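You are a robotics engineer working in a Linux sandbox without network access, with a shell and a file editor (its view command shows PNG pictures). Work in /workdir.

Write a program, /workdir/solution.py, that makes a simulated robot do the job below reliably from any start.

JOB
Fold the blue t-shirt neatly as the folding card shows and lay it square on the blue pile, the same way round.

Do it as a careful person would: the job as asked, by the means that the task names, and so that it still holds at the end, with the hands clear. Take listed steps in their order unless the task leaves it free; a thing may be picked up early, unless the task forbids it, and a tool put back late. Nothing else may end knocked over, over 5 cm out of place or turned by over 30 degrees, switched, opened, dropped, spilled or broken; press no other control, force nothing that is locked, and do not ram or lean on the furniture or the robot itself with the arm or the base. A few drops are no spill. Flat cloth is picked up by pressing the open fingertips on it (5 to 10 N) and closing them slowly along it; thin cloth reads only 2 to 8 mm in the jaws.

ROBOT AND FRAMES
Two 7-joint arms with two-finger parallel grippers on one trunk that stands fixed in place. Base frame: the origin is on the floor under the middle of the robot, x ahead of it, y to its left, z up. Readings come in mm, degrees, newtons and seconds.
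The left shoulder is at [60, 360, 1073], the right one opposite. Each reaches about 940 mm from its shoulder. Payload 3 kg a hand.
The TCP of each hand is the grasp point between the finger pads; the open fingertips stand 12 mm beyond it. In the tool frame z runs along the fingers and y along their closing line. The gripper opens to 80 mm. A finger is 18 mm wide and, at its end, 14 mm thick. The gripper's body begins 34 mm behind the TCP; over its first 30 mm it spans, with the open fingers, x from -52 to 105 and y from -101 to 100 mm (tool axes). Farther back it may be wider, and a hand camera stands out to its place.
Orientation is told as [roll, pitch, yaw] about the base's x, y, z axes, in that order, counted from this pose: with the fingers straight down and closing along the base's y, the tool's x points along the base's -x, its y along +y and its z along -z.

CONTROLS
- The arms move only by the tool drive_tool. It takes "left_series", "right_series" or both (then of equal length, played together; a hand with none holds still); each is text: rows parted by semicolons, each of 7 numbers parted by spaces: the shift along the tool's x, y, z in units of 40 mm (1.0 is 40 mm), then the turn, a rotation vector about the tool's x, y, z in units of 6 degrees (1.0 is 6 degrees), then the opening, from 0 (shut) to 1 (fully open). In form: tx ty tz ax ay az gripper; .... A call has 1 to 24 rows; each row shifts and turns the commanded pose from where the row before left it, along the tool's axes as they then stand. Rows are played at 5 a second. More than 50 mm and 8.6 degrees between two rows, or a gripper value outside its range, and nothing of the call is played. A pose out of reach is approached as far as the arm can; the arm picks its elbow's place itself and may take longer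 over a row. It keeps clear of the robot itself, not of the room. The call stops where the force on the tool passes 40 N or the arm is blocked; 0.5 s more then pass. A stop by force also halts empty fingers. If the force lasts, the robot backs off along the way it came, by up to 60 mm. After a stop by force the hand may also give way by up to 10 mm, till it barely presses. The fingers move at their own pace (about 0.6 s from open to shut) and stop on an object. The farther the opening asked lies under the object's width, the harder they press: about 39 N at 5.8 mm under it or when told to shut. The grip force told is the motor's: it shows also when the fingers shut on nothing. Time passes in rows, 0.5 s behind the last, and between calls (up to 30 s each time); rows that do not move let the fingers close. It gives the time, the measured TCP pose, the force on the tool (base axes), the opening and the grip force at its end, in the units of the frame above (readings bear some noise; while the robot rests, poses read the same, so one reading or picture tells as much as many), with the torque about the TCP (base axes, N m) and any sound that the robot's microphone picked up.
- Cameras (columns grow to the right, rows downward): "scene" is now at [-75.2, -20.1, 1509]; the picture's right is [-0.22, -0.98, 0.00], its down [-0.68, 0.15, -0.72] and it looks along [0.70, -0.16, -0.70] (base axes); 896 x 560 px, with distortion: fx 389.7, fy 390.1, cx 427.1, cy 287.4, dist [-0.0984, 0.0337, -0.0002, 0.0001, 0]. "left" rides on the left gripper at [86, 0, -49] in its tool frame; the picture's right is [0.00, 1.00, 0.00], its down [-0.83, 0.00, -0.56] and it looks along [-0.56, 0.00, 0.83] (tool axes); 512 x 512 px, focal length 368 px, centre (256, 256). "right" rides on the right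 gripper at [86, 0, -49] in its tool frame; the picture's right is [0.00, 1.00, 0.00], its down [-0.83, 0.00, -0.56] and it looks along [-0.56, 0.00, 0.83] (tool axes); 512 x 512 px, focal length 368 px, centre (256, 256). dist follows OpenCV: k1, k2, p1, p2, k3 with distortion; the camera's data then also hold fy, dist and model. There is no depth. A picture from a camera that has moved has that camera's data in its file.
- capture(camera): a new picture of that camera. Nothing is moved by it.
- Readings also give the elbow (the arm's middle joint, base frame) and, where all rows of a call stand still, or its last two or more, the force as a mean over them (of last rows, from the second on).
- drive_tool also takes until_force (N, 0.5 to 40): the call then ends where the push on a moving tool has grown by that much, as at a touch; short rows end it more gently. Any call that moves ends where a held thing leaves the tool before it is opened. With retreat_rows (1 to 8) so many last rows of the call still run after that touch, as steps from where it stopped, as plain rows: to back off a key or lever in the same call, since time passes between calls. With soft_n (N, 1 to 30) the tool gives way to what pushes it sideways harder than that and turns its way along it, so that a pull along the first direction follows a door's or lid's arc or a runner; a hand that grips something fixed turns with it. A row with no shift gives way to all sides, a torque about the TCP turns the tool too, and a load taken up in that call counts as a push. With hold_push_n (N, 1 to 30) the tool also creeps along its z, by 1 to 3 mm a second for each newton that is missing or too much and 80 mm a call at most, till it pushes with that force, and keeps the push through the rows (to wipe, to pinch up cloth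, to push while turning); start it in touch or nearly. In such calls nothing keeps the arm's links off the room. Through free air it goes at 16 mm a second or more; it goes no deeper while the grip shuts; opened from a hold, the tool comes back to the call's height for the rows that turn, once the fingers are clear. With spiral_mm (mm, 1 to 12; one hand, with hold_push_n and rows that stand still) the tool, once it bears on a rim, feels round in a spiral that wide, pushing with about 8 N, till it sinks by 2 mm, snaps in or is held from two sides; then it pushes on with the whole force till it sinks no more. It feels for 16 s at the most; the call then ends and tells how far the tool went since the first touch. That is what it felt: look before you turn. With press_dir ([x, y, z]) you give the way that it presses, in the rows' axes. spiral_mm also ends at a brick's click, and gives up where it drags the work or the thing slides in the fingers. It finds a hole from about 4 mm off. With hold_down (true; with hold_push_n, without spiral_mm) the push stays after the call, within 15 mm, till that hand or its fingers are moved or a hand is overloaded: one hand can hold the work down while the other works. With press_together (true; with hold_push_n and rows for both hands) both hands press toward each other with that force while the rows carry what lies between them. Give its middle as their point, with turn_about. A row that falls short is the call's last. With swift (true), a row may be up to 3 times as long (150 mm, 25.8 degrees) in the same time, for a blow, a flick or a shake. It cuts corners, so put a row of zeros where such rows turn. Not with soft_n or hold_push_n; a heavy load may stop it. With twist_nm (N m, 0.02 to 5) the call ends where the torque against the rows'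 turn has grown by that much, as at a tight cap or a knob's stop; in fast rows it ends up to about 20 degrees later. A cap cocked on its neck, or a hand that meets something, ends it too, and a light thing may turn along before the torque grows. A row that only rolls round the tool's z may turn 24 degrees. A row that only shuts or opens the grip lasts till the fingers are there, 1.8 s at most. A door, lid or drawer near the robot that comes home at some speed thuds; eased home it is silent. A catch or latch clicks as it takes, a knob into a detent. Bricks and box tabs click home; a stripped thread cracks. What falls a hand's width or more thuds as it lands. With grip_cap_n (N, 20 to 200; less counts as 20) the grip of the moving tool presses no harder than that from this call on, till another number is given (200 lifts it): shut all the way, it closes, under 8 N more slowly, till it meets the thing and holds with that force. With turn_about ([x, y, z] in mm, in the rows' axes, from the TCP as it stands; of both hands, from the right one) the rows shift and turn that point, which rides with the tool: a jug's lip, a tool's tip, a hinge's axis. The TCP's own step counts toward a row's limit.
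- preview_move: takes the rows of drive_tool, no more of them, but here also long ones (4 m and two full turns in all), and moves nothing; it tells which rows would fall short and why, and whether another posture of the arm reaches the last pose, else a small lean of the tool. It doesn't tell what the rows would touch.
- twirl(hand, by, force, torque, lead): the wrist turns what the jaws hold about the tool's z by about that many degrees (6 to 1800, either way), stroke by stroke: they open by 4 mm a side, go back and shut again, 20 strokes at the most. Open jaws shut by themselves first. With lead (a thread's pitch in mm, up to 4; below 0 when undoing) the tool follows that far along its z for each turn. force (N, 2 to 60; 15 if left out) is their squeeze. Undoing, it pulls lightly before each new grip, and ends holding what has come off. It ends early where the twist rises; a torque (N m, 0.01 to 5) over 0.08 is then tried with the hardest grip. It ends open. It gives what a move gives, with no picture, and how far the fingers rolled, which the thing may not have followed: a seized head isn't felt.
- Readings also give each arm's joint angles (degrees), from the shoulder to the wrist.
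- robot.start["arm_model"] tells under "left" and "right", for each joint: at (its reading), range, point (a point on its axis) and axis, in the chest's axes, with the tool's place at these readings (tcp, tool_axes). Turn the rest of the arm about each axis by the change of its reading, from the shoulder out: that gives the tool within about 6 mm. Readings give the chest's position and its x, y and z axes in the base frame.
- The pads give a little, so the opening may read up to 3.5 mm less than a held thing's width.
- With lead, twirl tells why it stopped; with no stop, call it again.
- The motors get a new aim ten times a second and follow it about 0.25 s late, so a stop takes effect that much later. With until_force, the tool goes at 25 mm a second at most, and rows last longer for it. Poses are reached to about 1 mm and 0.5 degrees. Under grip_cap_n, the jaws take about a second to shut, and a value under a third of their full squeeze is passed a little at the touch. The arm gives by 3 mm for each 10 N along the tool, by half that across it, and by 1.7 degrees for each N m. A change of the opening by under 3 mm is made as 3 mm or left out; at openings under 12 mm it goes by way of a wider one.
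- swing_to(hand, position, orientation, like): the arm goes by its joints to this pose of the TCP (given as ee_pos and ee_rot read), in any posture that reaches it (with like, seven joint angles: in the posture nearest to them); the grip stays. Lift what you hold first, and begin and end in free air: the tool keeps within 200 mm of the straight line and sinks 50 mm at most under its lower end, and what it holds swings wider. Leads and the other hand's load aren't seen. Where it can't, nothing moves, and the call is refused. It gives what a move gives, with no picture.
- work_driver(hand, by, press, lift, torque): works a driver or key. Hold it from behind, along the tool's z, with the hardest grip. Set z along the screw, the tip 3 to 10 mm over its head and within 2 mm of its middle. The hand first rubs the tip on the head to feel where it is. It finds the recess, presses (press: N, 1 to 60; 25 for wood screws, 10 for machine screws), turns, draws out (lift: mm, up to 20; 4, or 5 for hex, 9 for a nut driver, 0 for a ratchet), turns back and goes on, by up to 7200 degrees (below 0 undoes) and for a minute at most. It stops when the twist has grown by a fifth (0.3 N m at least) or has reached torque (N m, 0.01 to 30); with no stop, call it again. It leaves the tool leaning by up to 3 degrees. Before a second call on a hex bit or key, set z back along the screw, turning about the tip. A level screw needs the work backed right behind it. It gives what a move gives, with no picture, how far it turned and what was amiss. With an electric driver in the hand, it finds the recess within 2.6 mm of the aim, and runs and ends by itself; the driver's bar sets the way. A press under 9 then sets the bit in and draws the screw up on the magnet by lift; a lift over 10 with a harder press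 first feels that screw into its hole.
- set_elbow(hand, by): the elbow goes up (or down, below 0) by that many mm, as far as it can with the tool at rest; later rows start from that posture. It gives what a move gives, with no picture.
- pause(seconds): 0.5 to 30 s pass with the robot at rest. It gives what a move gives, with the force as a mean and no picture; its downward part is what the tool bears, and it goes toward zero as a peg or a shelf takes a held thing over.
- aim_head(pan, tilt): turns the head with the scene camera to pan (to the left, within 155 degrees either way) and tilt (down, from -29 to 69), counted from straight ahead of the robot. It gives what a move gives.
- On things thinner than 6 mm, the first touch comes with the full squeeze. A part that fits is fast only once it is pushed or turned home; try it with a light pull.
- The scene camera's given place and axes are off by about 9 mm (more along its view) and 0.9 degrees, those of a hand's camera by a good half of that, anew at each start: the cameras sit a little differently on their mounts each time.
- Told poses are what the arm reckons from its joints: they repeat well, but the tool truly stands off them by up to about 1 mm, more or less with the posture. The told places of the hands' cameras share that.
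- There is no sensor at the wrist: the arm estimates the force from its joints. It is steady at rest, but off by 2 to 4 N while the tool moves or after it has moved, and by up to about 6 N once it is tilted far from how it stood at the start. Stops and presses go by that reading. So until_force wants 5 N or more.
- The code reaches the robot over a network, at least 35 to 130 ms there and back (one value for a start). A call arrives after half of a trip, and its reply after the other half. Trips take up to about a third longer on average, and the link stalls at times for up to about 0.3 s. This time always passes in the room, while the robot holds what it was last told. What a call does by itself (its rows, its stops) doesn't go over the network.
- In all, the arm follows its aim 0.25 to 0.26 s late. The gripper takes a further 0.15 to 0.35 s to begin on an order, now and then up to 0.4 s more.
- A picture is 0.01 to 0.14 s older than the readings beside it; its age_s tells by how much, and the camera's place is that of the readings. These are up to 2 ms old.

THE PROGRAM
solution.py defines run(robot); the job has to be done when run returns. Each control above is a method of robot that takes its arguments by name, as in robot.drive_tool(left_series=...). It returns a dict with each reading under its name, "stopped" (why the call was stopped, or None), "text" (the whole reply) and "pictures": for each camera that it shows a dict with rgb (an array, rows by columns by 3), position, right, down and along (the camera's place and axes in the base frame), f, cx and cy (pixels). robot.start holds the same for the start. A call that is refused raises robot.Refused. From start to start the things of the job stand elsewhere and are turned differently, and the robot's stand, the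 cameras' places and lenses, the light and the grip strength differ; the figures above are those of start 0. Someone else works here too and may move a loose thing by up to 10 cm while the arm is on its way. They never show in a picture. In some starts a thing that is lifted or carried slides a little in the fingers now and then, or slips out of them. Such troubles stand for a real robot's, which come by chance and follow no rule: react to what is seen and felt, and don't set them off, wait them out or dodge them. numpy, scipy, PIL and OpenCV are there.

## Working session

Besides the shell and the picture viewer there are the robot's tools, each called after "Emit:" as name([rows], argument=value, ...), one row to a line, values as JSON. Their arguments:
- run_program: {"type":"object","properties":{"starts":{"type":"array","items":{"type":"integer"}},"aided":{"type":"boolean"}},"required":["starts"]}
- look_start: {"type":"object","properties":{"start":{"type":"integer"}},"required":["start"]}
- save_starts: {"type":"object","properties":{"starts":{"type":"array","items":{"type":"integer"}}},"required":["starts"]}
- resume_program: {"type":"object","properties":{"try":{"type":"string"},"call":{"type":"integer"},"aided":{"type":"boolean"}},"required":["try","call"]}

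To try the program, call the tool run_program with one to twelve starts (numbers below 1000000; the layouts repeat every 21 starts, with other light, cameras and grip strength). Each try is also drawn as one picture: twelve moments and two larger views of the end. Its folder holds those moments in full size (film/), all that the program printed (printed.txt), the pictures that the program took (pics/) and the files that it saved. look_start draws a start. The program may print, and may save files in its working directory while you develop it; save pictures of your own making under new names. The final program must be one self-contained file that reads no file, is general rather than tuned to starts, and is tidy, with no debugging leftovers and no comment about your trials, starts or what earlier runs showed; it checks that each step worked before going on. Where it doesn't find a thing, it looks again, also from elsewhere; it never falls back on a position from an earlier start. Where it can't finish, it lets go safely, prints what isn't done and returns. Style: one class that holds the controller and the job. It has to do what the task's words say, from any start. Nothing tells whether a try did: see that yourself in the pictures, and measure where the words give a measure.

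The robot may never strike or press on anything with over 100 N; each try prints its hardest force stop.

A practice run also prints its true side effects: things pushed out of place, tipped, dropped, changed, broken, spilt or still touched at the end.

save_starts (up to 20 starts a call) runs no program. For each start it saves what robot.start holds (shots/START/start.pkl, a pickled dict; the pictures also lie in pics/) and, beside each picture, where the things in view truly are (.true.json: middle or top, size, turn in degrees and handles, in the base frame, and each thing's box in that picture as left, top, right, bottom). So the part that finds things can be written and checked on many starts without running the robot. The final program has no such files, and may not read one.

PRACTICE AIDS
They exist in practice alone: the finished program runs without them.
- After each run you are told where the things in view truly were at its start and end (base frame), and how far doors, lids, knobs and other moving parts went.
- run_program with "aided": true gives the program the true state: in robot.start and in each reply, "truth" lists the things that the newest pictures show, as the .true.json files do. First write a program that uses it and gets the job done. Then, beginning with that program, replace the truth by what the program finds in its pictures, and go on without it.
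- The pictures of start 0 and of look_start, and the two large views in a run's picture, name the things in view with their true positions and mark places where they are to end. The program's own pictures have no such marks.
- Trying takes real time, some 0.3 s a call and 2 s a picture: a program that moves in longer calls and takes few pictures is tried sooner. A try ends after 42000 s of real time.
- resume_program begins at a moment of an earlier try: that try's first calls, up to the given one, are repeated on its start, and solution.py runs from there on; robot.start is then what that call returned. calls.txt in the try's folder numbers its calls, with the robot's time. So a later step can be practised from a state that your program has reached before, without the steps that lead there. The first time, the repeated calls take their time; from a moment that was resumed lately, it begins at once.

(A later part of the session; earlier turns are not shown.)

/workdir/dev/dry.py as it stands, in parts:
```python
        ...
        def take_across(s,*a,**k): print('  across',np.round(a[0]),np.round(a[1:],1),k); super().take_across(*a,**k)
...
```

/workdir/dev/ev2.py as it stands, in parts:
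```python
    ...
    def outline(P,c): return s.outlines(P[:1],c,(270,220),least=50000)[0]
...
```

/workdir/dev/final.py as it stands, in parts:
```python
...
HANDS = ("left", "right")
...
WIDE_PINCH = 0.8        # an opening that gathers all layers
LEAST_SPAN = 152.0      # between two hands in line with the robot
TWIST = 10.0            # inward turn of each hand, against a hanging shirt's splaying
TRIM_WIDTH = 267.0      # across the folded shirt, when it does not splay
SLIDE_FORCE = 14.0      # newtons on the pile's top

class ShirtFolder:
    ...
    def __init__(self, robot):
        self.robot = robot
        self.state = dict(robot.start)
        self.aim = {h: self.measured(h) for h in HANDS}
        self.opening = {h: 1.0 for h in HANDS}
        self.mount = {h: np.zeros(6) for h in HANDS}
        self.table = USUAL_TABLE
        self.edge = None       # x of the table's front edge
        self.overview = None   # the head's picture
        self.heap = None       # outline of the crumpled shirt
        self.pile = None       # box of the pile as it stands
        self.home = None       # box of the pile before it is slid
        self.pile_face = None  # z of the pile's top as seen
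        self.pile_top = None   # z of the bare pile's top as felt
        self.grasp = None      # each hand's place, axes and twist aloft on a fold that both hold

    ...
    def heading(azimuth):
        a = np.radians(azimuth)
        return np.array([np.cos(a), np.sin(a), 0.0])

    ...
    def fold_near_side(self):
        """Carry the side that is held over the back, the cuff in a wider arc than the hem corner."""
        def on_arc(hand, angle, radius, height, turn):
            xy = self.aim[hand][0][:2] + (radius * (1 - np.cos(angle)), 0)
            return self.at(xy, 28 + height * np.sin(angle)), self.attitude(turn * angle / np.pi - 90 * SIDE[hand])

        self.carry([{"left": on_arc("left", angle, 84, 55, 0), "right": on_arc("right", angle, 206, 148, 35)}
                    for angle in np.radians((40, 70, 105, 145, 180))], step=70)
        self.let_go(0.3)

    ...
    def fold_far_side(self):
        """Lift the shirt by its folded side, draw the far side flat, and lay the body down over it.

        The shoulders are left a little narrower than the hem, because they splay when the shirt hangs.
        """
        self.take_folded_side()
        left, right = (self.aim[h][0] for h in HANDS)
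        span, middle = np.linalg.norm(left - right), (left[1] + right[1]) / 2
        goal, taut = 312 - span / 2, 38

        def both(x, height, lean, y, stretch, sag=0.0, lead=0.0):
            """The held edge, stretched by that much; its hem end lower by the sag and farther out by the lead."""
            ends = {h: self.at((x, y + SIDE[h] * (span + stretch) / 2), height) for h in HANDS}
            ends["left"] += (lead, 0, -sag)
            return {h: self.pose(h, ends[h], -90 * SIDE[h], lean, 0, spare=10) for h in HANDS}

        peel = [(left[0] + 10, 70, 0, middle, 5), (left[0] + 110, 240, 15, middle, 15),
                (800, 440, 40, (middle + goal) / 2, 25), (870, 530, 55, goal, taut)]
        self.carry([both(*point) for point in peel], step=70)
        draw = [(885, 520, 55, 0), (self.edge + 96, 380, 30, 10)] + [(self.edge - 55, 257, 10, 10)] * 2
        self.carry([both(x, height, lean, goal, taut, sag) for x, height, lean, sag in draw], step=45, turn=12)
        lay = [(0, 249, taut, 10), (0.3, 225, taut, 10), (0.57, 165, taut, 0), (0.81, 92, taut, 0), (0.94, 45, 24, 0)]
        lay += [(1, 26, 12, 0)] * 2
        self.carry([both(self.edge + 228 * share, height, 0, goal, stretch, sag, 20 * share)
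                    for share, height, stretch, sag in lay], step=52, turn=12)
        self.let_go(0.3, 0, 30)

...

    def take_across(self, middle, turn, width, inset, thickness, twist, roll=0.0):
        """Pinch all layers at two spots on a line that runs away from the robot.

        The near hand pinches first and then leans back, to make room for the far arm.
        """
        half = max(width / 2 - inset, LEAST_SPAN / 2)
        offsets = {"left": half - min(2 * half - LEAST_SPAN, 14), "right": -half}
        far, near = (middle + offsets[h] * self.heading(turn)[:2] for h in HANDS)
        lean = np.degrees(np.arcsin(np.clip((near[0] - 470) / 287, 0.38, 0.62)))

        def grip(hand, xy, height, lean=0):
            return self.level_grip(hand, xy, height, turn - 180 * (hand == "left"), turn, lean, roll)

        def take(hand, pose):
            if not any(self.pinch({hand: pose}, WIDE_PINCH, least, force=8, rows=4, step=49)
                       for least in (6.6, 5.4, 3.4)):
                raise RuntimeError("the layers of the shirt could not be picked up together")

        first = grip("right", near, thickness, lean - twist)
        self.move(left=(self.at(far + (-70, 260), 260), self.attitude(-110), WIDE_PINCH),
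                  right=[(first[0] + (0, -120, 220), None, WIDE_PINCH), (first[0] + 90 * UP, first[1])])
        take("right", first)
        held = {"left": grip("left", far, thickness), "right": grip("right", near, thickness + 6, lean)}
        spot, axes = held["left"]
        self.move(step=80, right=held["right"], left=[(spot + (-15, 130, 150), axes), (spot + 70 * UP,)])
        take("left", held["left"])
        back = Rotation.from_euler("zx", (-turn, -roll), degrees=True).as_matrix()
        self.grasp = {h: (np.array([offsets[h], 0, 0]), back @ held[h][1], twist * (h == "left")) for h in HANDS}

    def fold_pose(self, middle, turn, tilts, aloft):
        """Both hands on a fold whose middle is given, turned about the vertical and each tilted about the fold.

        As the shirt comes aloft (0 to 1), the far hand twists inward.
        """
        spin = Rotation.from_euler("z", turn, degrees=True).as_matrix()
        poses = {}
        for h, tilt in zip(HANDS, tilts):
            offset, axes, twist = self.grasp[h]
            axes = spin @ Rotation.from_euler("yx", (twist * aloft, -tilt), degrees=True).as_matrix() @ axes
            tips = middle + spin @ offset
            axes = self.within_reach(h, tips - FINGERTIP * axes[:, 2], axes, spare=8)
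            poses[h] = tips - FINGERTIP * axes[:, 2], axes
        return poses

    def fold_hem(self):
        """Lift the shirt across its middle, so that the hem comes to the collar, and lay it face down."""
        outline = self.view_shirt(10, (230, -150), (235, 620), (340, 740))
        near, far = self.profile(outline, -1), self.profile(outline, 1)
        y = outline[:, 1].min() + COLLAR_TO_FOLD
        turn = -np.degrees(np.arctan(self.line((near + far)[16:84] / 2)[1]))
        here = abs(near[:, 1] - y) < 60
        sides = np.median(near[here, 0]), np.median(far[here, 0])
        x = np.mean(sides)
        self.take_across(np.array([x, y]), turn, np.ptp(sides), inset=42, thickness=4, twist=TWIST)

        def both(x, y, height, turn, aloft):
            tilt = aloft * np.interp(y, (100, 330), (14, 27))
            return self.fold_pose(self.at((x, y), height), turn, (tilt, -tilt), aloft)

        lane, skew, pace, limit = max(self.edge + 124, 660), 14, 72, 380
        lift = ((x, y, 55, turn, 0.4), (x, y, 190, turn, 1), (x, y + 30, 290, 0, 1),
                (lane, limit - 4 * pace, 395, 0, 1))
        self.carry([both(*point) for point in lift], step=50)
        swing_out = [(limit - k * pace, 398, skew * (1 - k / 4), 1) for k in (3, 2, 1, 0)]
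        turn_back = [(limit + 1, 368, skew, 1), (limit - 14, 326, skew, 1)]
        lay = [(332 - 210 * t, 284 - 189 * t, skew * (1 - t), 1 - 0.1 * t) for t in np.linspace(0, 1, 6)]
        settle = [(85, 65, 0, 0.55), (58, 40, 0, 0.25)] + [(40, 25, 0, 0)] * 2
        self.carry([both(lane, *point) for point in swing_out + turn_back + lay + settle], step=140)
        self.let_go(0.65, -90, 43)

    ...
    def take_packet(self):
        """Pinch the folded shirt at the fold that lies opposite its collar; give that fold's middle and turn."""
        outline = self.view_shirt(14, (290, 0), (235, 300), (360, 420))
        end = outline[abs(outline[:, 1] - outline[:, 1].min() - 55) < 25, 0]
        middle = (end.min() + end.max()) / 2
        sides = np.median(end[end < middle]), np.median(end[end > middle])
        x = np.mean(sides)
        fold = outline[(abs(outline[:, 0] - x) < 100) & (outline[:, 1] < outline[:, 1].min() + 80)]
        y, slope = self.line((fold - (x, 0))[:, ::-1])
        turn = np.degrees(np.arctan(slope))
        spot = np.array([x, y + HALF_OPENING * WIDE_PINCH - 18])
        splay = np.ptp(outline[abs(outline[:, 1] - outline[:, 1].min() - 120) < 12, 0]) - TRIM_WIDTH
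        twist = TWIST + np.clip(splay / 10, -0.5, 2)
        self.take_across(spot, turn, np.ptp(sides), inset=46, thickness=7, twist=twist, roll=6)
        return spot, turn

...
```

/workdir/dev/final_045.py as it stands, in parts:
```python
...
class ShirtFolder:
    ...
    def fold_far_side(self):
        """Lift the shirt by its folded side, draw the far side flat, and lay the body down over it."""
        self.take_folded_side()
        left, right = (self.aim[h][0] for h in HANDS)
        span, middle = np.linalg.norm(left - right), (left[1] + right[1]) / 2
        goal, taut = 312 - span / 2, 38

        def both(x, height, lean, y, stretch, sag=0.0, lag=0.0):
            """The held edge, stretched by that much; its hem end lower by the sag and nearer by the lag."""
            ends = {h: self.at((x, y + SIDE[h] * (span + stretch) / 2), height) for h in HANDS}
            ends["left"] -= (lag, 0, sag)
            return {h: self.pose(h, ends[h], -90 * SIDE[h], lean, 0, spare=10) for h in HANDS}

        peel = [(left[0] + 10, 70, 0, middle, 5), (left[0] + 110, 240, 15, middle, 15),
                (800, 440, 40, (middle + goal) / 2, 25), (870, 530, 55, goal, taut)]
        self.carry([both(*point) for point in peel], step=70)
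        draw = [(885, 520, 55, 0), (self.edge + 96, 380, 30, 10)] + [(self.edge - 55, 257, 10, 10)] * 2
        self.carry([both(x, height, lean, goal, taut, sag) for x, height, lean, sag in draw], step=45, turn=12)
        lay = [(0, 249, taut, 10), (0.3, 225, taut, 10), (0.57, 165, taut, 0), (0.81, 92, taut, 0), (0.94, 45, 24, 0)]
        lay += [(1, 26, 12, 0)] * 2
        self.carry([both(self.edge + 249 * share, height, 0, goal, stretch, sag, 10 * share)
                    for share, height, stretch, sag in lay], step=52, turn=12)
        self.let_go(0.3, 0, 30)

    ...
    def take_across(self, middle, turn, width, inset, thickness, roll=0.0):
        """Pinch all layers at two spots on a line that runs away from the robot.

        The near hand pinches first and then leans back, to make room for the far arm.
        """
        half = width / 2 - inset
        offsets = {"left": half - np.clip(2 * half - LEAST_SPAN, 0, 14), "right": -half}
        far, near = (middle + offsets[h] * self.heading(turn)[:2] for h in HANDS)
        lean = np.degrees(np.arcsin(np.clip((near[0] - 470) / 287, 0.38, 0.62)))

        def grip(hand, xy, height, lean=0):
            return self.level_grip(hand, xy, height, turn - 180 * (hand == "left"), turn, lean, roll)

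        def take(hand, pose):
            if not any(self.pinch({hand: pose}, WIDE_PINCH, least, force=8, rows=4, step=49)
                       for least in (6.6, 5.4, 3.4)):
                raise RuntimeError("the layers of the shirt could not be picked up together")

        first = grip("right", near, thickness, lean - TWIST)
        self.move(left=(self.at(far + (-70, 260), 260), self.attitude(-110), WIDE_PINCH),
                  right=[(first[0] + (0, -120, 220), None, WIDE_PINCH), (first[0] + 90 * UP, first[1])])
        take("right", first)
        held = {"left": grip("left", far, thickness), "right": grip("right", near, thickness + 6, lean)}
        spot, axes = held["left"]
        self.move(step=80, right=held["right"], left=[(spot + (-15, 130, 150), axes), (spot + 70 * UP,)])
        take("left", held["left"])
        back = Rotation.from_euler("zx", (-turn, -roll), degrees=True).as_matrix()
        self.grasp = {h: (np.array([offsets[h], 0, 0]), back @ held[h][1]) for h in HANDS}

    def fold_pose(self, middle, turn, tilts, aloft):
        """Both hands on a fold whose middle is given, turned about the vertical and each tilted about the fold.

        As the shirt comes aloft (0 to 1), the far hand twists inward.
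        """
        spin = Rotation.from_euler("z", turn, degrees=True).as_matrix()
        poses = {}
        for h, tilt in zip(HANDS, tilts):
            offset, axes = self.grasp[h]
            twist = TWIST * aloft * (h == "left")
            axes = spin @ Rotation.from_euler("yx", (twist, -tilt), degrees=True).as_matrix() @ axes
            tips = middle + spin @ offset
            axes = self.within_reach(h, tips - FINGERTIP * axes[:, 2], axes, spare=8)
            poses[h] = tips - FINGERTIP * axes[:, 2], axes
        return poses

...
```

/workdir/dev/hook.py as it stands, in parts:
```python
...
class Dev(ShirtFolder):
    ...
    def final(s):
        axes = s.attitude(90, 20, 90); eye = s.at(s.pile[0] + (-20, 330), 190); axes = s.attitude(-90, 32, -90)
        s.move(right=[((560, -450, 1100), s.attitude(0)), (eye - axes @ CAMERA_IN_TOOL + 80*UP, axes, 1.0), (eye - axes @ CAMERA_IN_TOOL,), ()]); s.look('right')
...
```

View /workdir/pics/a.jpg

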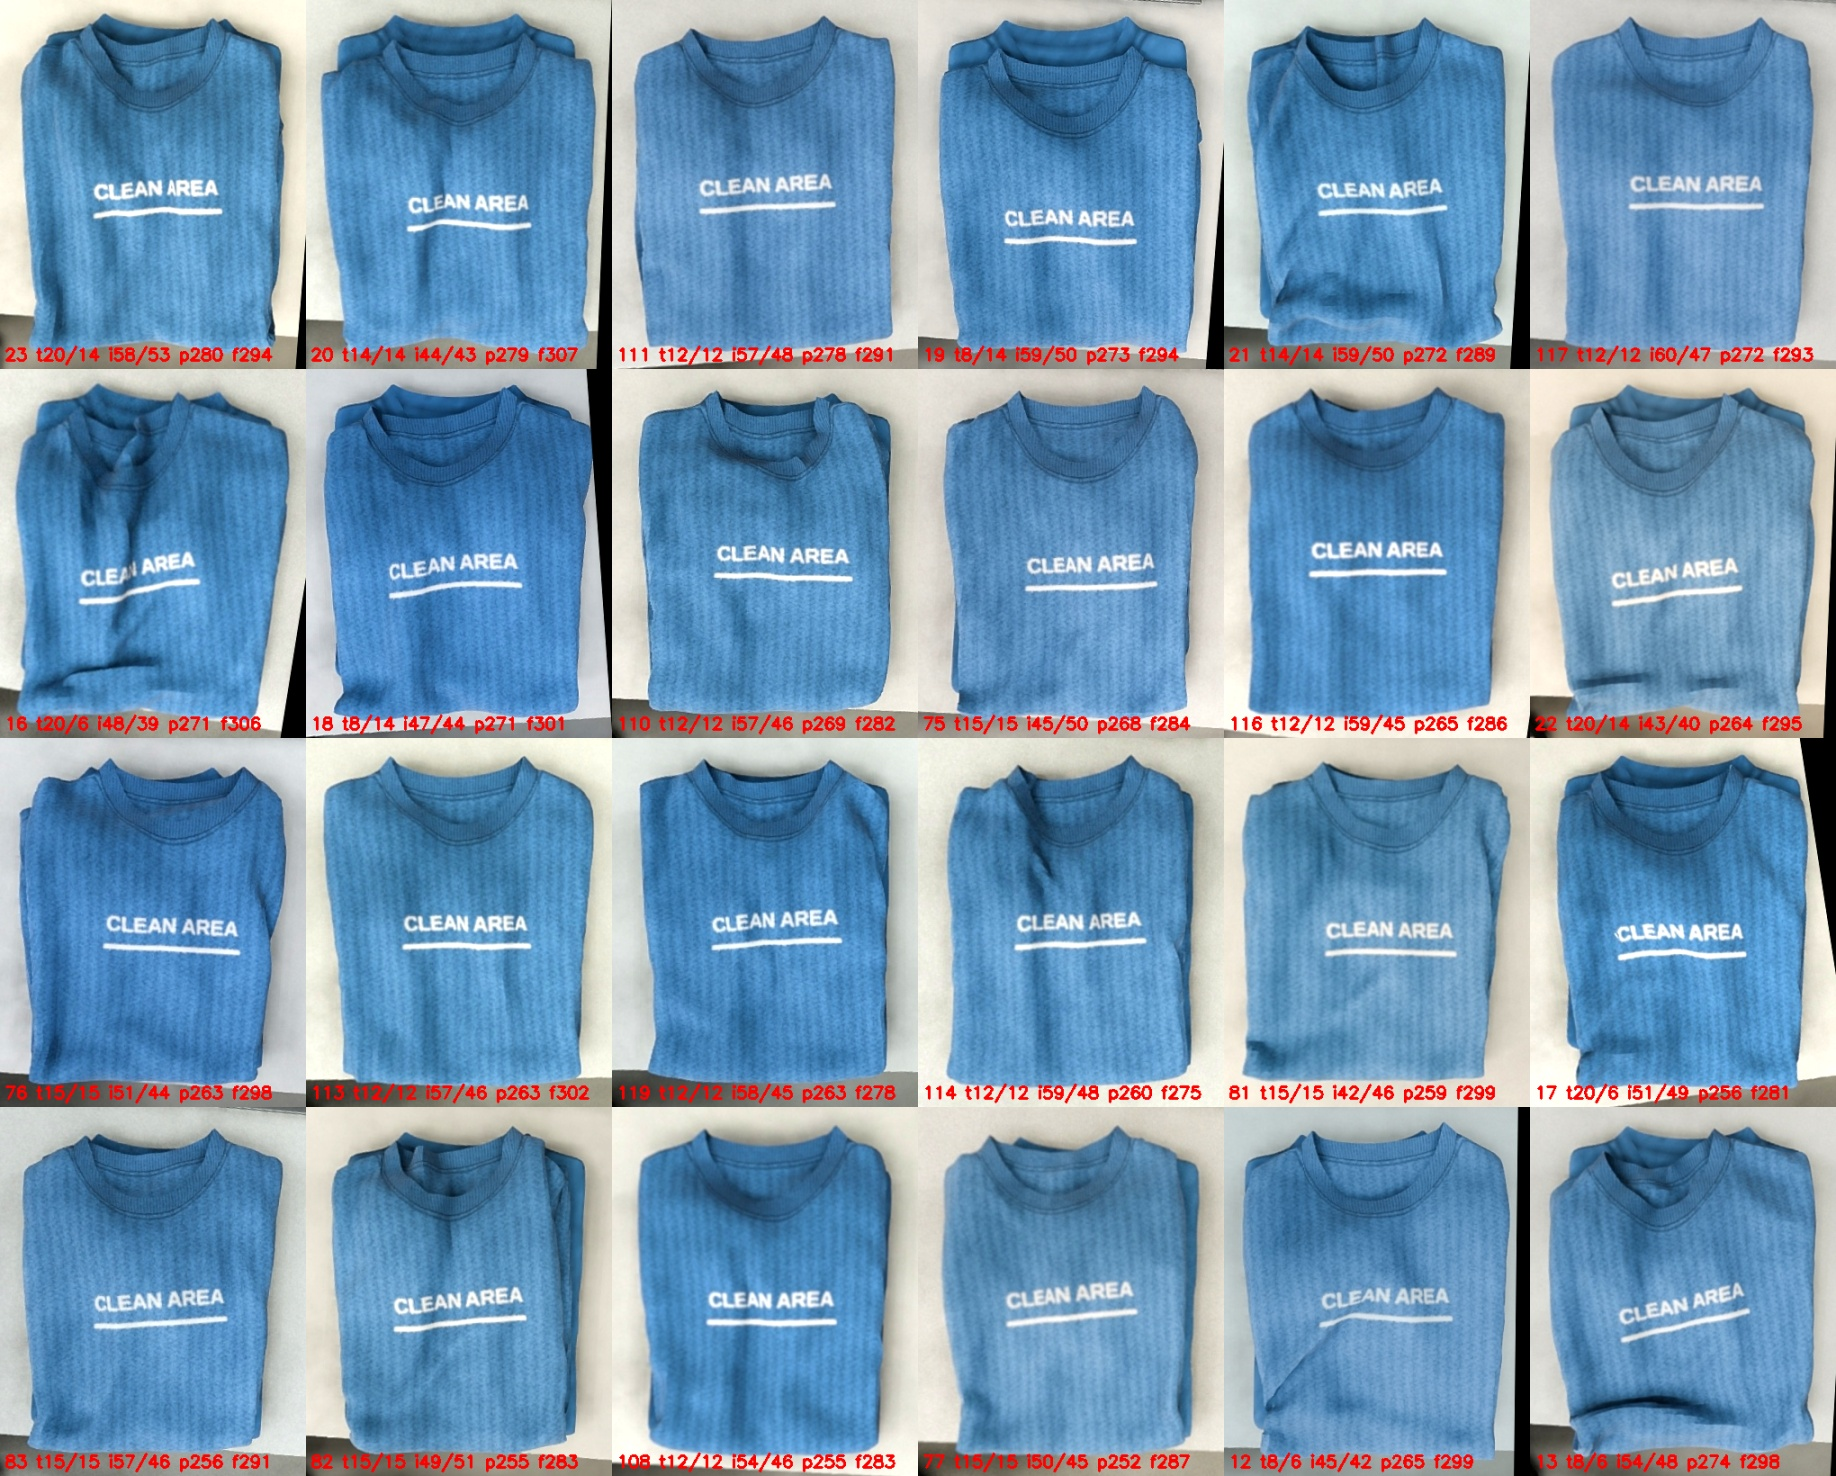

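```bash
cd /workdir; python dev/sw.py 032 034 036 037 041 2>&1 | cut -c1-190; for b in 031 032 034 036 037 041 042; do echo == $b; grep -n "on_arc(\"left\"\|on_arc('left'\|radius'\|'out'" dev/sol_$b.py | cut -c1-220; done
```

```text
032
36   1 1 54 6 268 6 e511 near  34  24  19  19  21 far 293 285 284 288 297 W 259 261 265 269 276 neckoff   4 w3.5/4.3 F[-1,-1,0][-1,1,-1]
39   1 1 54 13 268 6 e509 near  30  20  14  15  19 far 285 280 278 278 284 W 255 260 264 263 265 neckoff  -8 w4.5/3.6 F[2,-4,-1][-1,2,0]
41   1 1 70 13 268 6 e509 near  31  24  15  16  20 far 284 280 277 281 290 W 253 256 262 265 270 neckoff   1 w4.1/3.8 F[-3,-1,2][2,-1,0]
44   1 1 70 6 261 10 e508 near  19   7   5  10  17 far 279 273 269 277 285 W 260 266 264 267 268 neckoff  -8 w3.6/3.4 F[0,0,-1][0,0,-4]
47   1 1 70 13 261 10 e510 near  28  15  11  11  18 far 271 268 267 278 292 W 243 253 256 267 274 neckoff -18 w3.4/3.6 F[0,-3,0][0,2,1]
38   1 1 70 6 268 6 e558 near  33  18  17  17  23 far 294 277 278 282 290 W 261 259 261 265 267 neckoff  15 w3.9/3.8 F[0,-2,-1][3,2,0]
40   1 1 62 13 268 6 e559 near  29  23  19  18  22 far 286 279 277 284 294 W 257 256 258 266 272 neckoff  -3 w3.8/3.8 F[0,-3,0][-1,1,-2]
42   1 1 54 6 261 10 e560 near  16  11   9  15  26 far 271 263 266 279 290 W 255 252 257 264 264 neckoff -10 w3.8/3.8 F[0,-1,-1][-4,-2,2]
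43   1 1 62 6 261 10 e560 near  21  11  11   9  15 far 286 280 276 279 279 W 265 269 265 270 264 neckoff  -2 w3.8/3.2 F[0,-1,2][-1,0,-1]
45   1 1 54 13 261 10 e560 near  22  11   3  11  23 far 278 272 260 268 277 W 256 261 256 257 254 neckoff   1 w4.3/3.2 F[-2,-1,-2][1,-2,-2]
46   1 1 62 13 261 10 e560 near  18  12   9   9  16 far 275 274 274 278 286 W 257 262 265 269 270 neckoff  -2 w3.6/3.6 F[-6,1,0][2,3,0]
034
60   1 68 13 265    e510 near  17  14   9   9  16 far 272 260 258 265 275 W 255 246 249 256 259 neckoff  -1 w4.0/3.5 F[4,-2,1][0,2,-2]
62   1 68 18 265    e512 near  14  11   6   8  15 far 272 275 276 281 284 W 258 264 270 273 269 neckoff  16 w4.2/3.9 F[-2,1,-3][1,-1,-3]
65   1 76 13 257    e510 near  17  13  12  15  25 far 270 267 270 276 282 W 253 254 258 261 257 neckoff  -4 w5.0/3.4 F[1,-1,0][-2,1,0]
68   1 68 13 249    e510 near  28  24  22  23  29 far 276 267 266 273 278 W 248 243 244 250 249 neckoff  -3 w3.8/3.2 F[1,-1,1][2,1,-1]
70   1 68 18 249    e510 near  21  15   9  12  23 far 272 271 272 278 288 W 251 256 262 266 265 neckoff  -7 w4.0/3.8 F[1,-4,-1][1,-2,-2]
61   1 76 13 265    e560 near  32  20  12  12  18 far 287 278 280 281 289 W 255 258 268 269 271 neckoff -11 w5.2/3.6 F[-1,0,-1][2,0,-1]
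63   1 76 18 265    e562 near  15   9   6  11  20 far 272 262 255 263 271 W 257 253 249 252 251 neckoff   1 w3.7/3.5 F[1,-4,-2][-2,0,1]
64   1 68 13 257    e560 near  21  14   9  11  18 far 283 277 271 269 274 W 262 263 262 258 256 neckoff   8 w3.9/3.1 F[1,-4,-2][0,3,3]
66   1 68 18 257    e561 near  21  16  12  18  27 far 275 268 268 277 290 W 254 252 256 259 263 neckoff  30 w3.9/3.1 F[1,-1,1][-1,1,-3]
67   1 76 18 257    e561 near  15  11  12  18  28 far 274 260 261 272 281 W 259 249 249 254 253 neckoff   4 w3.7/3.7 F[0,-1,-1][1,4,-3]
69   1 76 13 249    e560 near  31  25  14  16  27 far 274 268 269 277 287 W 243 243 255 261 260 neckoff   8 w5.7/3.8 F[2,0,-1][0,3,-1]
71   1 76 18 249    e560 near  21  20  12  15  25 far 270 271 274 278 282 W 249 251 262 263 257 neckoff   6 w5.5/4.5 F[1,4,2][0,2,1]
036
72   1 0 10 10      e512 near  16  10   8  10  19 far 271 276 278 277 282 W 255 266 270 267 263 neckoff -13 w4.2/3.6 F[-2,-3,-1][1,5,0]
73   1 8 10 10      e508 near  20   8   4  13  25 far 263 259 259 264 271 W 243 251 255 251 246 neckoff -16 w4.1/3.6 F[1,-4,0][1,0,-2]
74   1 16 10 10     e511 near  11   9   8  12  19 far 273 269 267 271 278 W 262 260 259 259 259 neckoff -20 w4.4/3.7 F[-1,-5,0][0,4,1]
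75   1 0 15 15      e511 near  19  11   8  11  20 far 270 259 254 263 275 W 251 248 246 252 255 neckoff -18 w4.2/3.8 F[-1,0,-2][0,0,2]
78   1 0 10 10      e510 near  19  12  14  16  18 far 264 257 259 264 273 W 245 245 245 248 255 neckoff   2 w3.8/3.5 F[-1,0,-2][-5,-2,0]
81   1 0 15 15      e509 near  17  11   9  11  17 far 273 268 266 270 273 W 256 257 257 259 256 neckoff -13 w3.8/3.6 F[-3,2,0][1,0,-2]
83   1 16 15 15     e509 near  16  12   6  10  15 far 268 262 259 265 275 W 252 250 252 255 260 neckoff  -3 w4.2/3.9 F[1,-2,0][-1,1,-3]
76   1 8 15 15      e560 near  18  13  11  14  21 far 276 273 268 270 273 W 258 260 257 256 252 neckoff -10 w3.8/3.4 F[0,-2,1][-2,3,-4]
77   1 16 15 15     e558 near   8   8   8  11  19 far 266 258 258 268 280 W 258 250 250 257 261 neckoff   9 w4.1/3.9 F[1,-1,0][0,3,0]
79   1 8 10 10      e560 near  13   4   4  10  21 far 270 270 268 273 283 W 257 266 264 263 262 neckoff  -5 w4.8/3.8 F[-1,-2,0][-2,0,-6]
80   1 16 10 10     e559 near  31  18  13  12  17 far 287 281 280 283 285 W 256 263 267 271 268 neckoff -17 w6.2/3.4 F[0,-5,-2][1,2,-3]
82   1 8 15 15      e560 near  19  12  11  11  18 far 269 257 258 262 269 W 250 245 247 251 251 neckoff   2 w4.8/3.0 F[1,-2,1][-1,2,-1]
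037
96   1 14 1         e509 near  20   9   4   8  17 far 278 275 278 279 278 W 258 266 274 271 261 neckoff -10 w3.9/3.9 F[0,-3,-3][-1,0,-2]
99   1 10 1         e510 near  10   6   7  11  17 far 261 261 269 276 284 W 251 255 262 265 267 neckoff  -8 w3.8/4.1 F[1,-1,-3][-1,3,2]
102  1 14 0         e509 near  13   5   3   9  18 far 268 259 252 262 279 W 255 254 249 253 261 neckoff  -2 w2.9/3.8 F[-2,-1,-4][2,3,-1]
104  1 14 0         e510 near  14  12  19  29  44 far 272 271 282 302 320 W 258 259 262 273 276 neckoff   4 w4.1/5.1 F[-2,-2,1][-1,1,1]
107  1 10 0         e508 near  11   3   7   8  15 far 271 270 274 274 280 W 260 267 267 266 265 neckoff  -3 w4.1/3.8 F[-2,-2,0][0,-4,-5]
97   1 10 1         e560 near  14   9   5  10  19 far 267 269 267 273 279 W 253 260 262 263 260 neckoff  -0 w3.8/3.6 F[-1,-1,2][-1,0,0]
98   1 14 1         e559 near  21  13   8  11  20 far 273 267 265 269 275 W 252 254 257 258 255 neckoff   4 w4.5/3.9 F[0,-2,-2][2,-1,0]
100  1 14 0         e558 near  13  10   7  12  23 far 267 249 252 264 278 W 254 239 245 252 255 neckoff -10 w4.2/3.4 F[1,-1,-2][-3,2,-2]
101  1 10 0         e558 near   9   6   3   6  15 far 267 260 257 264 275 W 258 254 254 258 260 neckoff  -2 w4.4/4.1 F[-5,0,1][0,-2,1]
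103  1 10 0         e560 near   9   9   6  10  16 far 268 266 263 270 278 W 259 257 257 260 262 neckoff  10 w4.5/3.8 F[3,-2,-3][-4,-1,1]
105  1 10 0         e560 near  21  13   8  12  19 far 277 259 261 273 278 W 256 246 253 261 259 neckoff -17 w4.4/4.0 F[0,0,-3][0,0,1]
106  1 14 0         e560 near   6   2   6  12  22 far 275 276 269 274 287 W 269 274 264 262 265 neckoff -10 w4.6/3.8 F[0,-3,-1][-2,1,2]
041
110  1 12 12 247    e510 near  16  11   5   7  13 far 267 263 260 266 270 W 251 252 255 259 257 neckoff  -4 w3.8/3.8 F[-1,-2,1][0,1,-1]
112  1 10 10 245    e508 near  16   5  -1   6  12 far 252 250 253 260 271 W 236 245 254 254 259 neckoff -14 w3.6/4.0 F[0,0,0][-1,3,-2]
114  1 12 12 255    e509 near  14   7   3   8  16 far 269 267 261 266 271 W 255 260 258 258 255 neckoff -12 w4.0/3.5 F[-2,0,-3][-1,7,4]
115  1 10 10 245    e510 near  16   5  -4   2  16 far 260 253 250 265 280 W 244 248 254 263 264 neckoff   5 w3.9/4.3 F[3,0,3][0,1,1]
116  1 12 12 247    e510 near   4  -1  -2   3  13 far 256 252 258 263 270 W 252 253 260 260 257 neckoff  -8 w5.9/4.0 F[-2,-3,-2][1,1,2]
117  1 12 12 255    e511 near   6  10   8  10  19 far 270 261 261 268 277 W 264 251 253 258 258 neckoff -12 w5.5/3.8 F[0,0,-1][0,4,-2]
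108  1 12 12 255    e560 near  26  15  10  10  17 far 260 258 258 262 271 W 234 243 248 252 254 neckoff  -6 w4.2/3.6 F[-1,0,1][0,2,-4]
109  1 10 10 245    e560 near   6   0   2   6  12 far 265 264 259 262 269 W 259 264 258 256 257 neckoff  -3 w3.7/3.3 F[-2,-1,-2][0,1,-2]
111  1 12 12 255    e560 near  28  20  11  12  20 far 290 267 268 276 285 W 262 247 258 264 265 neckoff  13 w4.7/4.3 F[-3,-1,-1][1,3,-2]
113  1 12 12 247    e559 near   6   0   1   3  10 far 266 264 264 265 266 W 260 264 263 262 256 neckoff  -1 w5.5/3.8 F[-1,-2,0][1,2,-4]
118  1 10 10 245    e559 near   3   3   3   7  14 far 260 257 255 261 269 W 257 254 252 254 255 neckoff  -4 w4.0/3.9 F[0,2,-2][-1,0,1]
119  1 12 12 247    e558 near   6  -2   0   4  12 far 258 258 258 262 269 W 252 260 258 258 257 neckoff  -2 w4.2/4.0 F[-4,2,-1][-3,4,-4]
== 031
== 032
== 034
== 036
== 037
== 041
== 042
```

```bash
cd /workdir; for b in 027 030 031 032 034 036 037 041; do echo == $b; sed -n '/def fold_near_side/,/let_go/p' dev/sol_$b.py | grep -n "radius\|arc" | cut -c1-200; sed -n '/def fold_far_side/,/let_go/p' dev/sol_$b.py | grep "draw\b\|lay \|lay=\|out\b\|top\b" | cut -c1-220; grep -n "self.p = \|self.p=" -A3 dev/sol_$b.py | cut -c1-260; done; python dev/sw.py 030 031 2>&1 | cut -c1-150
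```

```text
== 027
2:        """Carry the side that is held over the back, the cuff in a wider arc than the hem corner."""
3:        arcs = {"left": (self.p.get("hem_radius", 86), 55, 0), "right": (self.p.get("cuff_radius", 212), 148, 35)}
4:        self.follow([{h: (self.at(self.aim[h][0][:2] + (radius * (1 - np.cos(a)), 0), 28 + height * np.sin(a)),
6:                      for h, (radius, height, turn) in arcs.items()}
        """Lift the shirt by its folded side and lay its body down over the other side."""
        back, top, sag, out = (self.p.get(k, v) for k, v in (("back", 55), ("top", 265), ("sag", 10), ("out", 274)))
        way = [(885, 520, 55, 0), (self.edge + 96, 380, 30, sag)] + [(self.edge - back, top, 10, sag)] * 2
        way = [(0, top - 8, taut, sag), (0.3, 225, taut, sag), (0.57, 165, taut), (0.81, 92, taut), (0.94, 45, 24), (1, 26, 12), (1, 26, 12)]
        self.follow([both(self.edge + s * out, height, 0, goal, *rest) for s, height, *rest in way], step=52, turn=12)
33:        self.p = {}
34-
35-    def note(self, tag):
36-        pass
== 030
2:        """Carry the side that is held over the back, the cuff in a wider arc than the hem corner."""
3:        arcs = {"left": (self.p.get("hem_radius", 86), 55, 0), "right": (self.p.get("cuff_radius", 212), 148, 35)}
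4:        self.follow([{h: (self.at(self.aim[h][0][:2] + (radius * (1 - np.cos(a)), 0), 28 + height * np.sin(a)),
6:                      for h, (radius, height, turn) in arcs.items()}
        """Lift the shirt by its folded side and lay its body down over the other side."""
        back, top, sag, out = (self.p.get(k, v) for k, v in (("back", 55), ("top", 265), ("sag", 10), ("out", 274)))
        way = [(885, 520, 55, 0), (self.edge + 96, 380, 30, sag)] + [(self.edge - back, top, 10, sag)] * 2
        way = [(0, top - 8, taut, sag), (0.3, 225, taut, sag), (0.57, 165, taut), (0.81, 92, taut), (0.94, 45, 24), (1, 26, 12), (1, 26, 12)]
        self.follow([both(self.edge + s * out, height, 0, goal, *rest) for s, height, *rest in way], step=52, turn=12)
34:        self.p = {}
35-
36-    def note(self, tag):
37-        pass
== 031
2:        """Carry the side that is held over the back, the cuff in a wider arc than the hem corner."""
3:        arcs = {"left": (self.p.get("hem_radius", 86), 55, 0), "right": (self.p.get("cuff_radius", 212), 148, 35)}
4:        self.follow([{h: (self.at(self.aim[h][0][:2] + (radius * (1 - np.cos(a)), 0), 28 + height * np.sin(a)),
6:                      for h, (radius, height, turn) in arcs.items()}
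        """Lift the shirt by its folded side and lay its body down over the other side."""
        back, top, sag, out = (self.p.get(k, v) for k, v in (("back", 55), ("top", 265), ("sag", 10), ("out", 274)))
        way = [(885, 520, 55, 0), (self.edge + 96, 380, 30, sag)] + [(self.edge - back, top, 10, sag)] * 2
        way = [(0, top - 8, taut, sag), (0.3, 225, taut, sag), (0.57, 165, taut), (0.81, 92, taut), (0.94, 45, 24), (1, 26, 12), (1, 26, 12)]
        self.follow([both(self.edge + s * out, height, 0, goal, *rest) for s, height, *rest in way], step=52, turn=12)
37:        self.p = {}
38-
39-    def work(self):
40-        steps = (("find the shirt and the pile", self.get_ready),
== 032
2:        """Carry the side that is held over the back, the cuff in a wider arc than the hem corner."""
3:        arcs = {"left": (self.p.get("hem_radius", 86), 55, 0), "right": (self.p.get("cuff_radius", 212), 148, 35)}
4:        self.follow([{h: (self.at(self.aim[h][0][:2] + (radius * (1 - np.cos(a)), 0), 28 + height * np.sin(a)),
6:                      for h, (radius, height, turn) in arcs.items()}
        """Lift the shirt by its folded side and lay its body down over the other side."""
        back, top, sag, out = (self.p.get(k, v) for k, v in (("back", 55), ("top", 265), ("sag", 10), ("out", 267)))
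        way = [(885, 520, 55, 0), (self.edge + 96, 380, 30, sag)] + [(self.edge - back, top, 10, sag)] * 2
        way = [(0, top - 8, taut, sag), (0.3, 225, taut, sag), (0.57, 165, taut, 0), (0.81, 92, taut, 0), (0.94, 45, 24, 0)] + [(1, 26, 12, 0)] * 2
        self.follow([both(self.edge + s * out, height, 0, goal, *rest, s * self.p.get("lag", 6)) for s, height, *rest in way], step=52, turn=12)
37:        self.p = {}
38-
39-    def work(self):
40-        steps = (("find the shirt and the pile", self.get_ready),
== 034
2:        """Carry the side that is held over the back, the cuff in a wider arc than the hem corner."""
3:        arcs = {"left": (self.p.get("hem_radius", 86), 55, 0), "right": (self.p.get("cuff_radius", 206), 148, 35)}
4:        self.follow([{h: (self.at(self.aim[h][0][:2] + (radius * (1 - np.cos(a)), 0), 28 + height * np.sin(a)),
6:                      for h, (radius, height, turn) in arcs.items()}
        """Lift the shirt by its folded side and lay its body down over the other side."""
        back, top, sag, out = (self.p.get(k, v) for k, v in (("back", 55), ("top", 265), ("sag", 10), ("out", 261)))
        way = [(885, 520, 55, 0), (self.edge + 96, 380, 30, sag)] + [(self.edge - back, top, 10, sag)] * 2
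        way = [(0, top - 8, taut, sag), (0.3, 225, taut, sag), (0.57, 165, taut, 0), (0.81, 92, taut, 0), (0.94, 45, 24, 0)] + [(1, 26, 12, 0)] * 2
        self.follow([both(self.edge + s * out, height, 0, goal, *rest, s * self.p.get("lag", 10)) for s, height, *rest in way], step=52, turn=12)
37:        self.p = {}
38-
39-    def work(self):
40-        steps = (("find the shirt and the pile", self.get_ready),
== 036
2:        """Carry the side that is held over the back, the cuff in a wider arc than the hem corner."""
3:        arcs = {"left": (self.p.get("hem_radius", 86), 55, 0), "right": (self.p.get("cuff_radius", 199), 148, 35)}
4:        self.follow([{h: (self.at(self.aim[h][0][:2] + (radius * (1 - np.cos(a)), 0), 28 + height * np.sin(a)),
6:                      for h, (radius, height, turn) in arcs.items()}
        """Lift the shirt by its folded side and lay its body down over the other side."""
        back, top, sag, out = (self.p.get(k, v) for k, v in (("back", 55), ("top", 257), ("sag", 10), ("out", 255)))
        way = [(885, 520, 55, 0), (self.edge + 96, 380, 30, sag)] + [(self.edge - back, top, 10, sag)] * 2
        way = [(0, top - 8, taut, sag), (0.3, 225, taut, sag), (0.57, 165, taut, 0), (0.81, 92, taut, 0), (0.94, 45, 24, 0)] + [(1, 26, 12, 0)] * 2
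        self.follow([both(self.edge + s * out, height, 0, goal, *rest, s * self.p.get("lag", 10)) for s, height, *rest in way], step=52, turn=12)
37:        self.p = {}
38-
39-    def work(self):
40-        steps = (("find the shirt and the pile", self.get_ready),
== 037
2:        """Carry the side that is held over the back, the cuff in a wider arc than the hem corner."""
3:        arcs = {"left": (self.p.get("hem_radius", 86), 55, 0), "right": (self.p.get("cuff_radius", 202), 148, 35)}
4:        self.follow([{h: (self.at(self.aim[h][0][:2] + (radius * (1 - np.cos(a)), 0), 28 + height * np.sin(a)),
6:                      for h, (radius, height, turn) in arcs.items()}
        """Lift the shirt by its folded side and lay its body down over the other side."""
        back, top, sag, out = (self.p.get(k, v) for k, v in (("back", 55), ("top", 257), ("sag", 10), ("out", 255)))
        way = [(885, 520, 55, 0), (self.edge + 96, 380, 30, sag)] + [(self.edge - back, top, 10, sag)] * 2
        way = [(0, top - 8, taut, sag), (0.3, 225, taut, sag), (0.57, 165, taut, 0), (0.81, 92, taut, 0), (0.94, 45, 24, 0)] + [(1, 26, 12, 0)] * 2
        self.follow([both(self.edge + s * out, height, 0, goal, *rest, s * self.p.get("lag", 10)) for s, height, *rest in way], step=52, turn=12)
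37:        self.p = {}
38-
39-    def work(self):
40-        steps = (("find the shirt and the pile", self.get_ready),
== 041
2:        """Carry the side that is held over the back, the cuff in a wider arc than the hem corner."""
3:        arcs = {"left": (self.p.get("hem_radius", 86), 55, 0), "right": (self.p.get("cuff_radius", 202), 148, 35)}
4:        self.follow([{h: (self.at(self.aim[h][0][:2] + (radius * (1 - np.cos(a)), 0), 28 + height * np.sin(a)),
6:                      for h, (radius, height, turn) in arcs.items()}
        """Lift the shirt by its folded side and lay its body down over the other side."""
        back, top, sag, out = (self.p.get(k, v) for k, v in (("back", 55), ("top", 257), ("sag", 10), ("out", 255)))
        way = [(885, 520, 55, 0), (self.edge + 96, 380, 30, sag)] + [(self.edge - back, top, 10, sag)] * 2
        way = [(0, top - 8, taut, sag), (0.3, 225, taut, sag), (0.57, 165, taut, 0), (0.81, 92, taut, 0), (0.94, 45, 24, 0)] + [(1, 26, 12, 0)] * 2
        self.follow([both(self.edge + s * out, height, 0, goal, *rest, s * self.p.get("lag", 10)) for s, height, *rest in way], step=52, turn=12)
37:        self.p = {}
38-
39-    def work(self):
40-        steps = (("find the shirt and the pile", self.get_ready),
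030
12   1 42 42 8 6    e510 near  43  31  22  22  30 far 294 287 284 286 294 W 251 256 262 264 264 neckoff  -0 w4.1/3.6 F[0,0,-1][3,4,-3]
15   1 52 52 14 6   e510 near  46  35  26  22  26 far 311 305 304 306 308 W 265 270 278 284 282 neckoff  -2 w3.6/3.6 F[0,0,1][0,0,-1]
18   1 42 42 8 14   e510 near  34  24  21  22  29 far 292 284 284 288 300 W 258 260 263 266 271 neckoff  20 w3.8/4.1 F[-1,-2,0][1,0,-3]
20   1 42 42 14 14  e510 near  31  26  19  19  26 far 300 296 293 301 309 W 269 270 274 282 283 neckoff   0 w3.9/4.7 F[-4,-3,-2][-2,1,-2]
23   1 52 52 20 14  e509 near  40  27  22  22  27 far 304 299 293 295 297 W 264 272 271 273 270 neckoff  -6 w4.3/3.6 F[-3,1,-1][0,3,0]
13   1 52 52 8 6    e560 near  36  24  18  20  25 far 300 291 288 295 302 W 264 267 270 275 277 neckoff   2 w3.9/3.8 F[1,-2,-1][-2,6,-2]
14   1 42 42 14 6   e561 near  44  32  24  20  22 far 300 288 281 282 290 W 256 256 258 262 268 neckoff   2 w4.2/3.3 F[-4,0,1][1,2,0]
16   1 42 42 20 6   e559 near  39  28  21  21  26 far 297 291 281 289 293 W 258 263 260 268 267 neckoff  14 w3.6/3.6 F[-1,0,-2][-3,0,-1]
17   1 52 52 20 6   e560 near  36  24  21  23  31 far 296 272 268 277 286 W 260 248 247 254 255 neckoff  10 w3.7/3.0 F[-1,-1,-1][-3,1,-1]
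19   1 52 52 8 14   e560 near  50  34  24  22  28 far 308 293 288 292 301 W 258 259 264 270 273 neckoff   2 w4.5/3.8 F[0,-2,-2][0,0,-1]
21   1 52 52 14 14  e560 near  38  27  20  22  29 far 301 288 284 292 302 W 263 261 264 270 273 neckoff   3 w3.7/3.7 F[1,-2,0][1,1,-3]
22   1 42 42 20 14  e560 near  45  32  24  27  35 far 294 288 283 285 292 W 249 256 259 258 257 neckoff   3 w4.0/3.7 F[0,-2,-1][0,-1,2]
031
26   1 43 12 6 -143 e509 near  33  31  28  23  26 far 300 295 295 299 301 W 267 264 267 276 275 neckoff  -4 w3.9/3.9 F[0,1,-1][-1,1,-4]
28   1 48 12 6 -143 e509 near  33  22  18  18  22 far 307 298 290 286 289 W 274 276 272 268 267 neckoff  -6 w4.2/3.4 F[-3,-2,-4][-2,3,0]
30   1 38 12 10 -143 e510 near  43  31  20  20  23 far 298 292 293 297 303 W 255 261 272 277 280 neckoff -18 w4.3/4.0 F[-1,-1,-1][-3,5,0]
31   1 38 18 10 -148 e510 near  37  28  20  23  31 far 292 285 282 284 290 W 255 257 262 261 259 neckoff  -8 w3.9/3.2 F[-1,-1,-3][-1,-1,-2]
32   1 43 12 10 -143 e508 near  41  32  26  21  23 far 293 290 292 295 302 W 252 258 266 274 279 neckoff  -4 w3.6/3.8 F[0,0,-4][-2,2,-1]
33   1 43 18 10 -148 e510 near  35  27  20  23  29 far 289 287 284 287 299 W 254 260 264 264 270 neckoff  -8 w2.3/3.4 F[-2,3,-4][2,-1,-1]
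24   1 38 12 6 -143 e560 near  39  25  12  18  26 far 300 279 286 289 299 W 261 254 274 271 273 neckoff   0 w4.1/3.9 F[3,1,0][1,-2,0]
25   1 38 18 6 -148 e562 near  44  33  20  20  25 far 300 294 287 293 302 W 256 261 267 273 277 neckoff  -4 w4.0/3.6 F[-2,0,-3][-1,1,1]
27   1 43 18 6 -148 e560 near  35  26  19  22  35 far 297 289 286 291 295 W 262 263 267 269 260 neckoff -12 w4.3/3.5 F[1,0,1][1,-1,1]
29   1 48 18 6 -148 e561 near  29  25  20  20  27 far 300 288 284 287 295 W 271 263 264 267 268 neckoff  19 w3.6/3.4 F[-1,0,-1][0,4,-1]
34   1 48 12 10 -143 e560 near  39  31  25  23  28 far 301 282 276 284 298 W 262 251 252 261 270 neckoff   2 w3.5/3.5 F[-1,-4,0][0,2,-1]
35   1 48 18 10 -148 e560 near  55  32  22  20  25 far 317 289 282 285 295 W 262 257 260 265 270 neckoff   0 w4.9/3.8 F[-3,-3,-1][1,2,-2]
```

```bash
cd /workdir; python - <<'E'
s=open('dev/final.py').read()
def rep(a,b):
    global s
    assert s.count(a)==1,(s.count(a),a)
    s=s.replace(a,b)
rep('''LEAST_SPAN = 152.0      # between two hands in line with the robot
TWIST = 10.0            # inward turn of each hand, against a hanging shirt's splaying
TRIM_WIDTH = 267.0      # across the folded shirt, when it does not splay
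''','''TWIST = 10.0            # inward turn of each hand, against a hanging shirt's splaying
ON_FOLD = {"left": 69.0, "right": -83.0}  # outward from a fold's middle; as close as the arms allow, for the same reason
''')
rep('''self.grasp = None      # each hand's place, axes and twist aloft on a fold that both hold''','''self.grasp = None      # each hand's axes, seen from a fold that both hold''')
rep('on_arc("left", angle, 84, 55, 0), "right": on_arc("right", angle, 206, 148, 35)','on_arc("left", angle, 86, 55, 0), "right": on_arc("right", angle, 200, 148, 35)')
rep('''        """Lift the shirt by its folded side, draw the far side flat, and lay the body down over it.

        The shoulders are left a little narrower than the hem, because they splay when the shirt hangs.
        """
''','''        """Lift the shirt by its folded side, draw the far side flat, and lay the body down over it."""
''')
rep('self.edge + 228 * share, height, 0, goal, stretch, sag, 20 * share','self.edge + 267 * share, height, 0, goal, stretch, sag, 4 * share')
rep('def take_across(self, middle, turn, width, inset, thickness, twist, roll=0.0):','def take_across(self, middle, turn, thickness, roll=0.0):')
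rep('''        half = max(width / 2 - inset, LEAST_SPAN / 2)
        offsets = {"left": half - min(2 * half - LEAST_SPAN, 14), "right": -half}
        far, near = (middle + offsets[h] * self.heading(turn)[:2] for h in HANDS)
''','''        far, near = (middle + ON_FOLD[h] * self.heading(turn)[:2] for h in HANDS)
''')
rep('lean - twist)','lean - TWIST)')
rep('''self.grasp = {h: (np.array([offsets[h], 0, 0]), back @ held[h][1], twist * (h == "left")) for h in HANDS}''','''self.grasp = {h: back @ held[h][1] for h in HANDS}''')
rep('''            offset, axes, twist = self.grasp[h]
            axes = spin @ Rotation.from_euler("yx", (twist * aloft, -tilt), degrees=True).as_matrix() @ axes
            tips = middle + spin @ offset
''','''            twist = TWIST * aloft * (h == "left")
            axes = spin @ Rotation.from_euler("yx", (twist, -tilt), degrees=True).as_matrix() @ self.grasp[h]
            tips = middle + ON_FOLD[h] * self.heading(turn)
''')
rep('''        sides = np.median(near[here, 0]), np.median(far[here, 0])
        x = np.mean(sides)
        self.take_across(np.array([x, y]), turn, np.ptp(sides), inset=42, thickness=4, twist=TWIST)
''','''        x = (np.median(near[here, 0]) + np.median(far[here, 0])) / 2
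        self.take_across(np.array([x, y]), turn, thickness=4)
''')
rep('''        sides = np.median(end[end < middle]), np.median(end[end > middle])
        x = np.mean(sides)
''','''        x = (np.median(end[end < middle]) + np.median(end[end > middle])) / 2
''')
rep('''        splay = np.ptp(outline[abs(outline[:, 1] - outline[:, 1].min() - 120) < 12, 0]) - TRIM_WIDTH
        twist = TWIST + np.clip(splay / 10, -0.5, 2)
        self.take_across(spot, turn, np.ptp(sides), inset=46, thickness=7, twist=twist, roll=6)
''','''        self.take_across(spot, turn, thickness=7, roll=6)
''')
open('dev/final.py','w').write(s)
E
sed -n 33,44p dev/final.py; awk 'length>120' dev/final.py; cat dev/dry.py; cp dev/final.py solution.py; time python dev/dry.py 045_start312 046_start333 046_start325; grep -n "lane" dev/sol_032.py dev/sol_031.py | head
```

```text
# The work
USUAL_TABLE = 740.0     # only where to begin feeling for the top
HEM_TO_CUFF = 545.0     # the side of the shirt, held straight
COLLAR_TO_FOLD = 368.0  # length of the folded shirt
WIDE_PINCH = 0.8        # an opening that gathers all layers
TWIST = 10.0            # inward turn of each hand, against a hanging shirt's splaying
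ON_FOLD = {"left": 69.0, "right": -83.0}  # outward from a fold's middle; as close as the arms allow, for the same reason
SLIDE_FORCE = 14.0      # newtons on the pile's top


class ShirtFolder:
ON_FOLD = {"left": 69.0, "right": -83.0}  # outward from a fold's middle; as close as the arms allow, for the same reason
"""final.py on the fake robot with the pictures of an unaided run"""
import sys; sys.path.insert(0,'/workdir'); sys.path.insert(0,'/workdir/dev')
import numpy as np, json, cv2, glob
import fake, final as S
fake.S=S
def pic(f):
    j=json.load(open(f[:-4]+'.json')); j={k:(np.array(v) if isinstance(v,list) else v) for k,v in j.items()}
    j['rgb']=cv2.imread(f)[...,::-1].copy(); return j
for d in sys.argv[1:]:
    q=sorted(glob.glob('runs/%s/pics/*.png'%d))[3:]; r=fake.Fake()
    def cap(camera):
        f=q.pop(0); assert camera in f,(f,camera); return {'pictures':{camera:pic(f)}}
    r.capture=cap
    class T(S.ShirtFolder):
        def feel_table(s,a): k=super().feel_table(a); s.table=740.; return k
        def take_across(s,*a,**k): print('  across',np.round(a[0]),np.round(a[1:],1),k); super().take_across(*a,**k)
    T(r).work(); print(d,'left',len(q),'t',round(r.st['time']))
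  across [645.  19.] [1.6] {'thickness': 4}
  across [660.  21.] [-2.2] {'thickness': 7, 'roll': 6}
045_start312 left 0 t 199
  across [638.  25.] [0.2] {'thickness': 4}
  across [661.  20.] [-2.7] {'thickness': 7, 'roll': 6}
046_start333 left 0 t 201
  across [641.  22.] [-0.1] {'thickness': 4}
  across [662.  13.] [-1.5] {'thickness': 7, 'roll': 6}
046_start325 left 0 t 198
dev/sol_032.py:311:        """Points of a level plane; rows run along x, columns along y."""
dev/sol_032.py:317:        """Outlines of the blue things in a level plane, each spot judged from the steepest view."""
dev/sol_032.py:318:        plane = self.grid(centre, half, cell)
dev/sol_032.py:319:        best = np.zeros(plane.shape[:2], np.float32)
dev/sol_032.py:320:        mask = np.zeros(plane.shape[:2], np.uint8)
dev/sol_032.py:322:            pixels = self.project(picture, plane)
dev/sol_032.py:323:            ray = picture["position"] - plane
dev/sol_032.py:332:        return [plane[c[:, 0, 1], c[:, 0, 0], :2] for c in found if cv2.contourArea(c) * cell ** 2 > least]
dev/sol_032.py:358:        plane = self.grid(centre, (half, half))
dev/sol_032.py:359:        maps = [self.project(p, plane) for p in pictures]
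real	0m9.352s
user	0m9.357s
sys	0m0.646s
```

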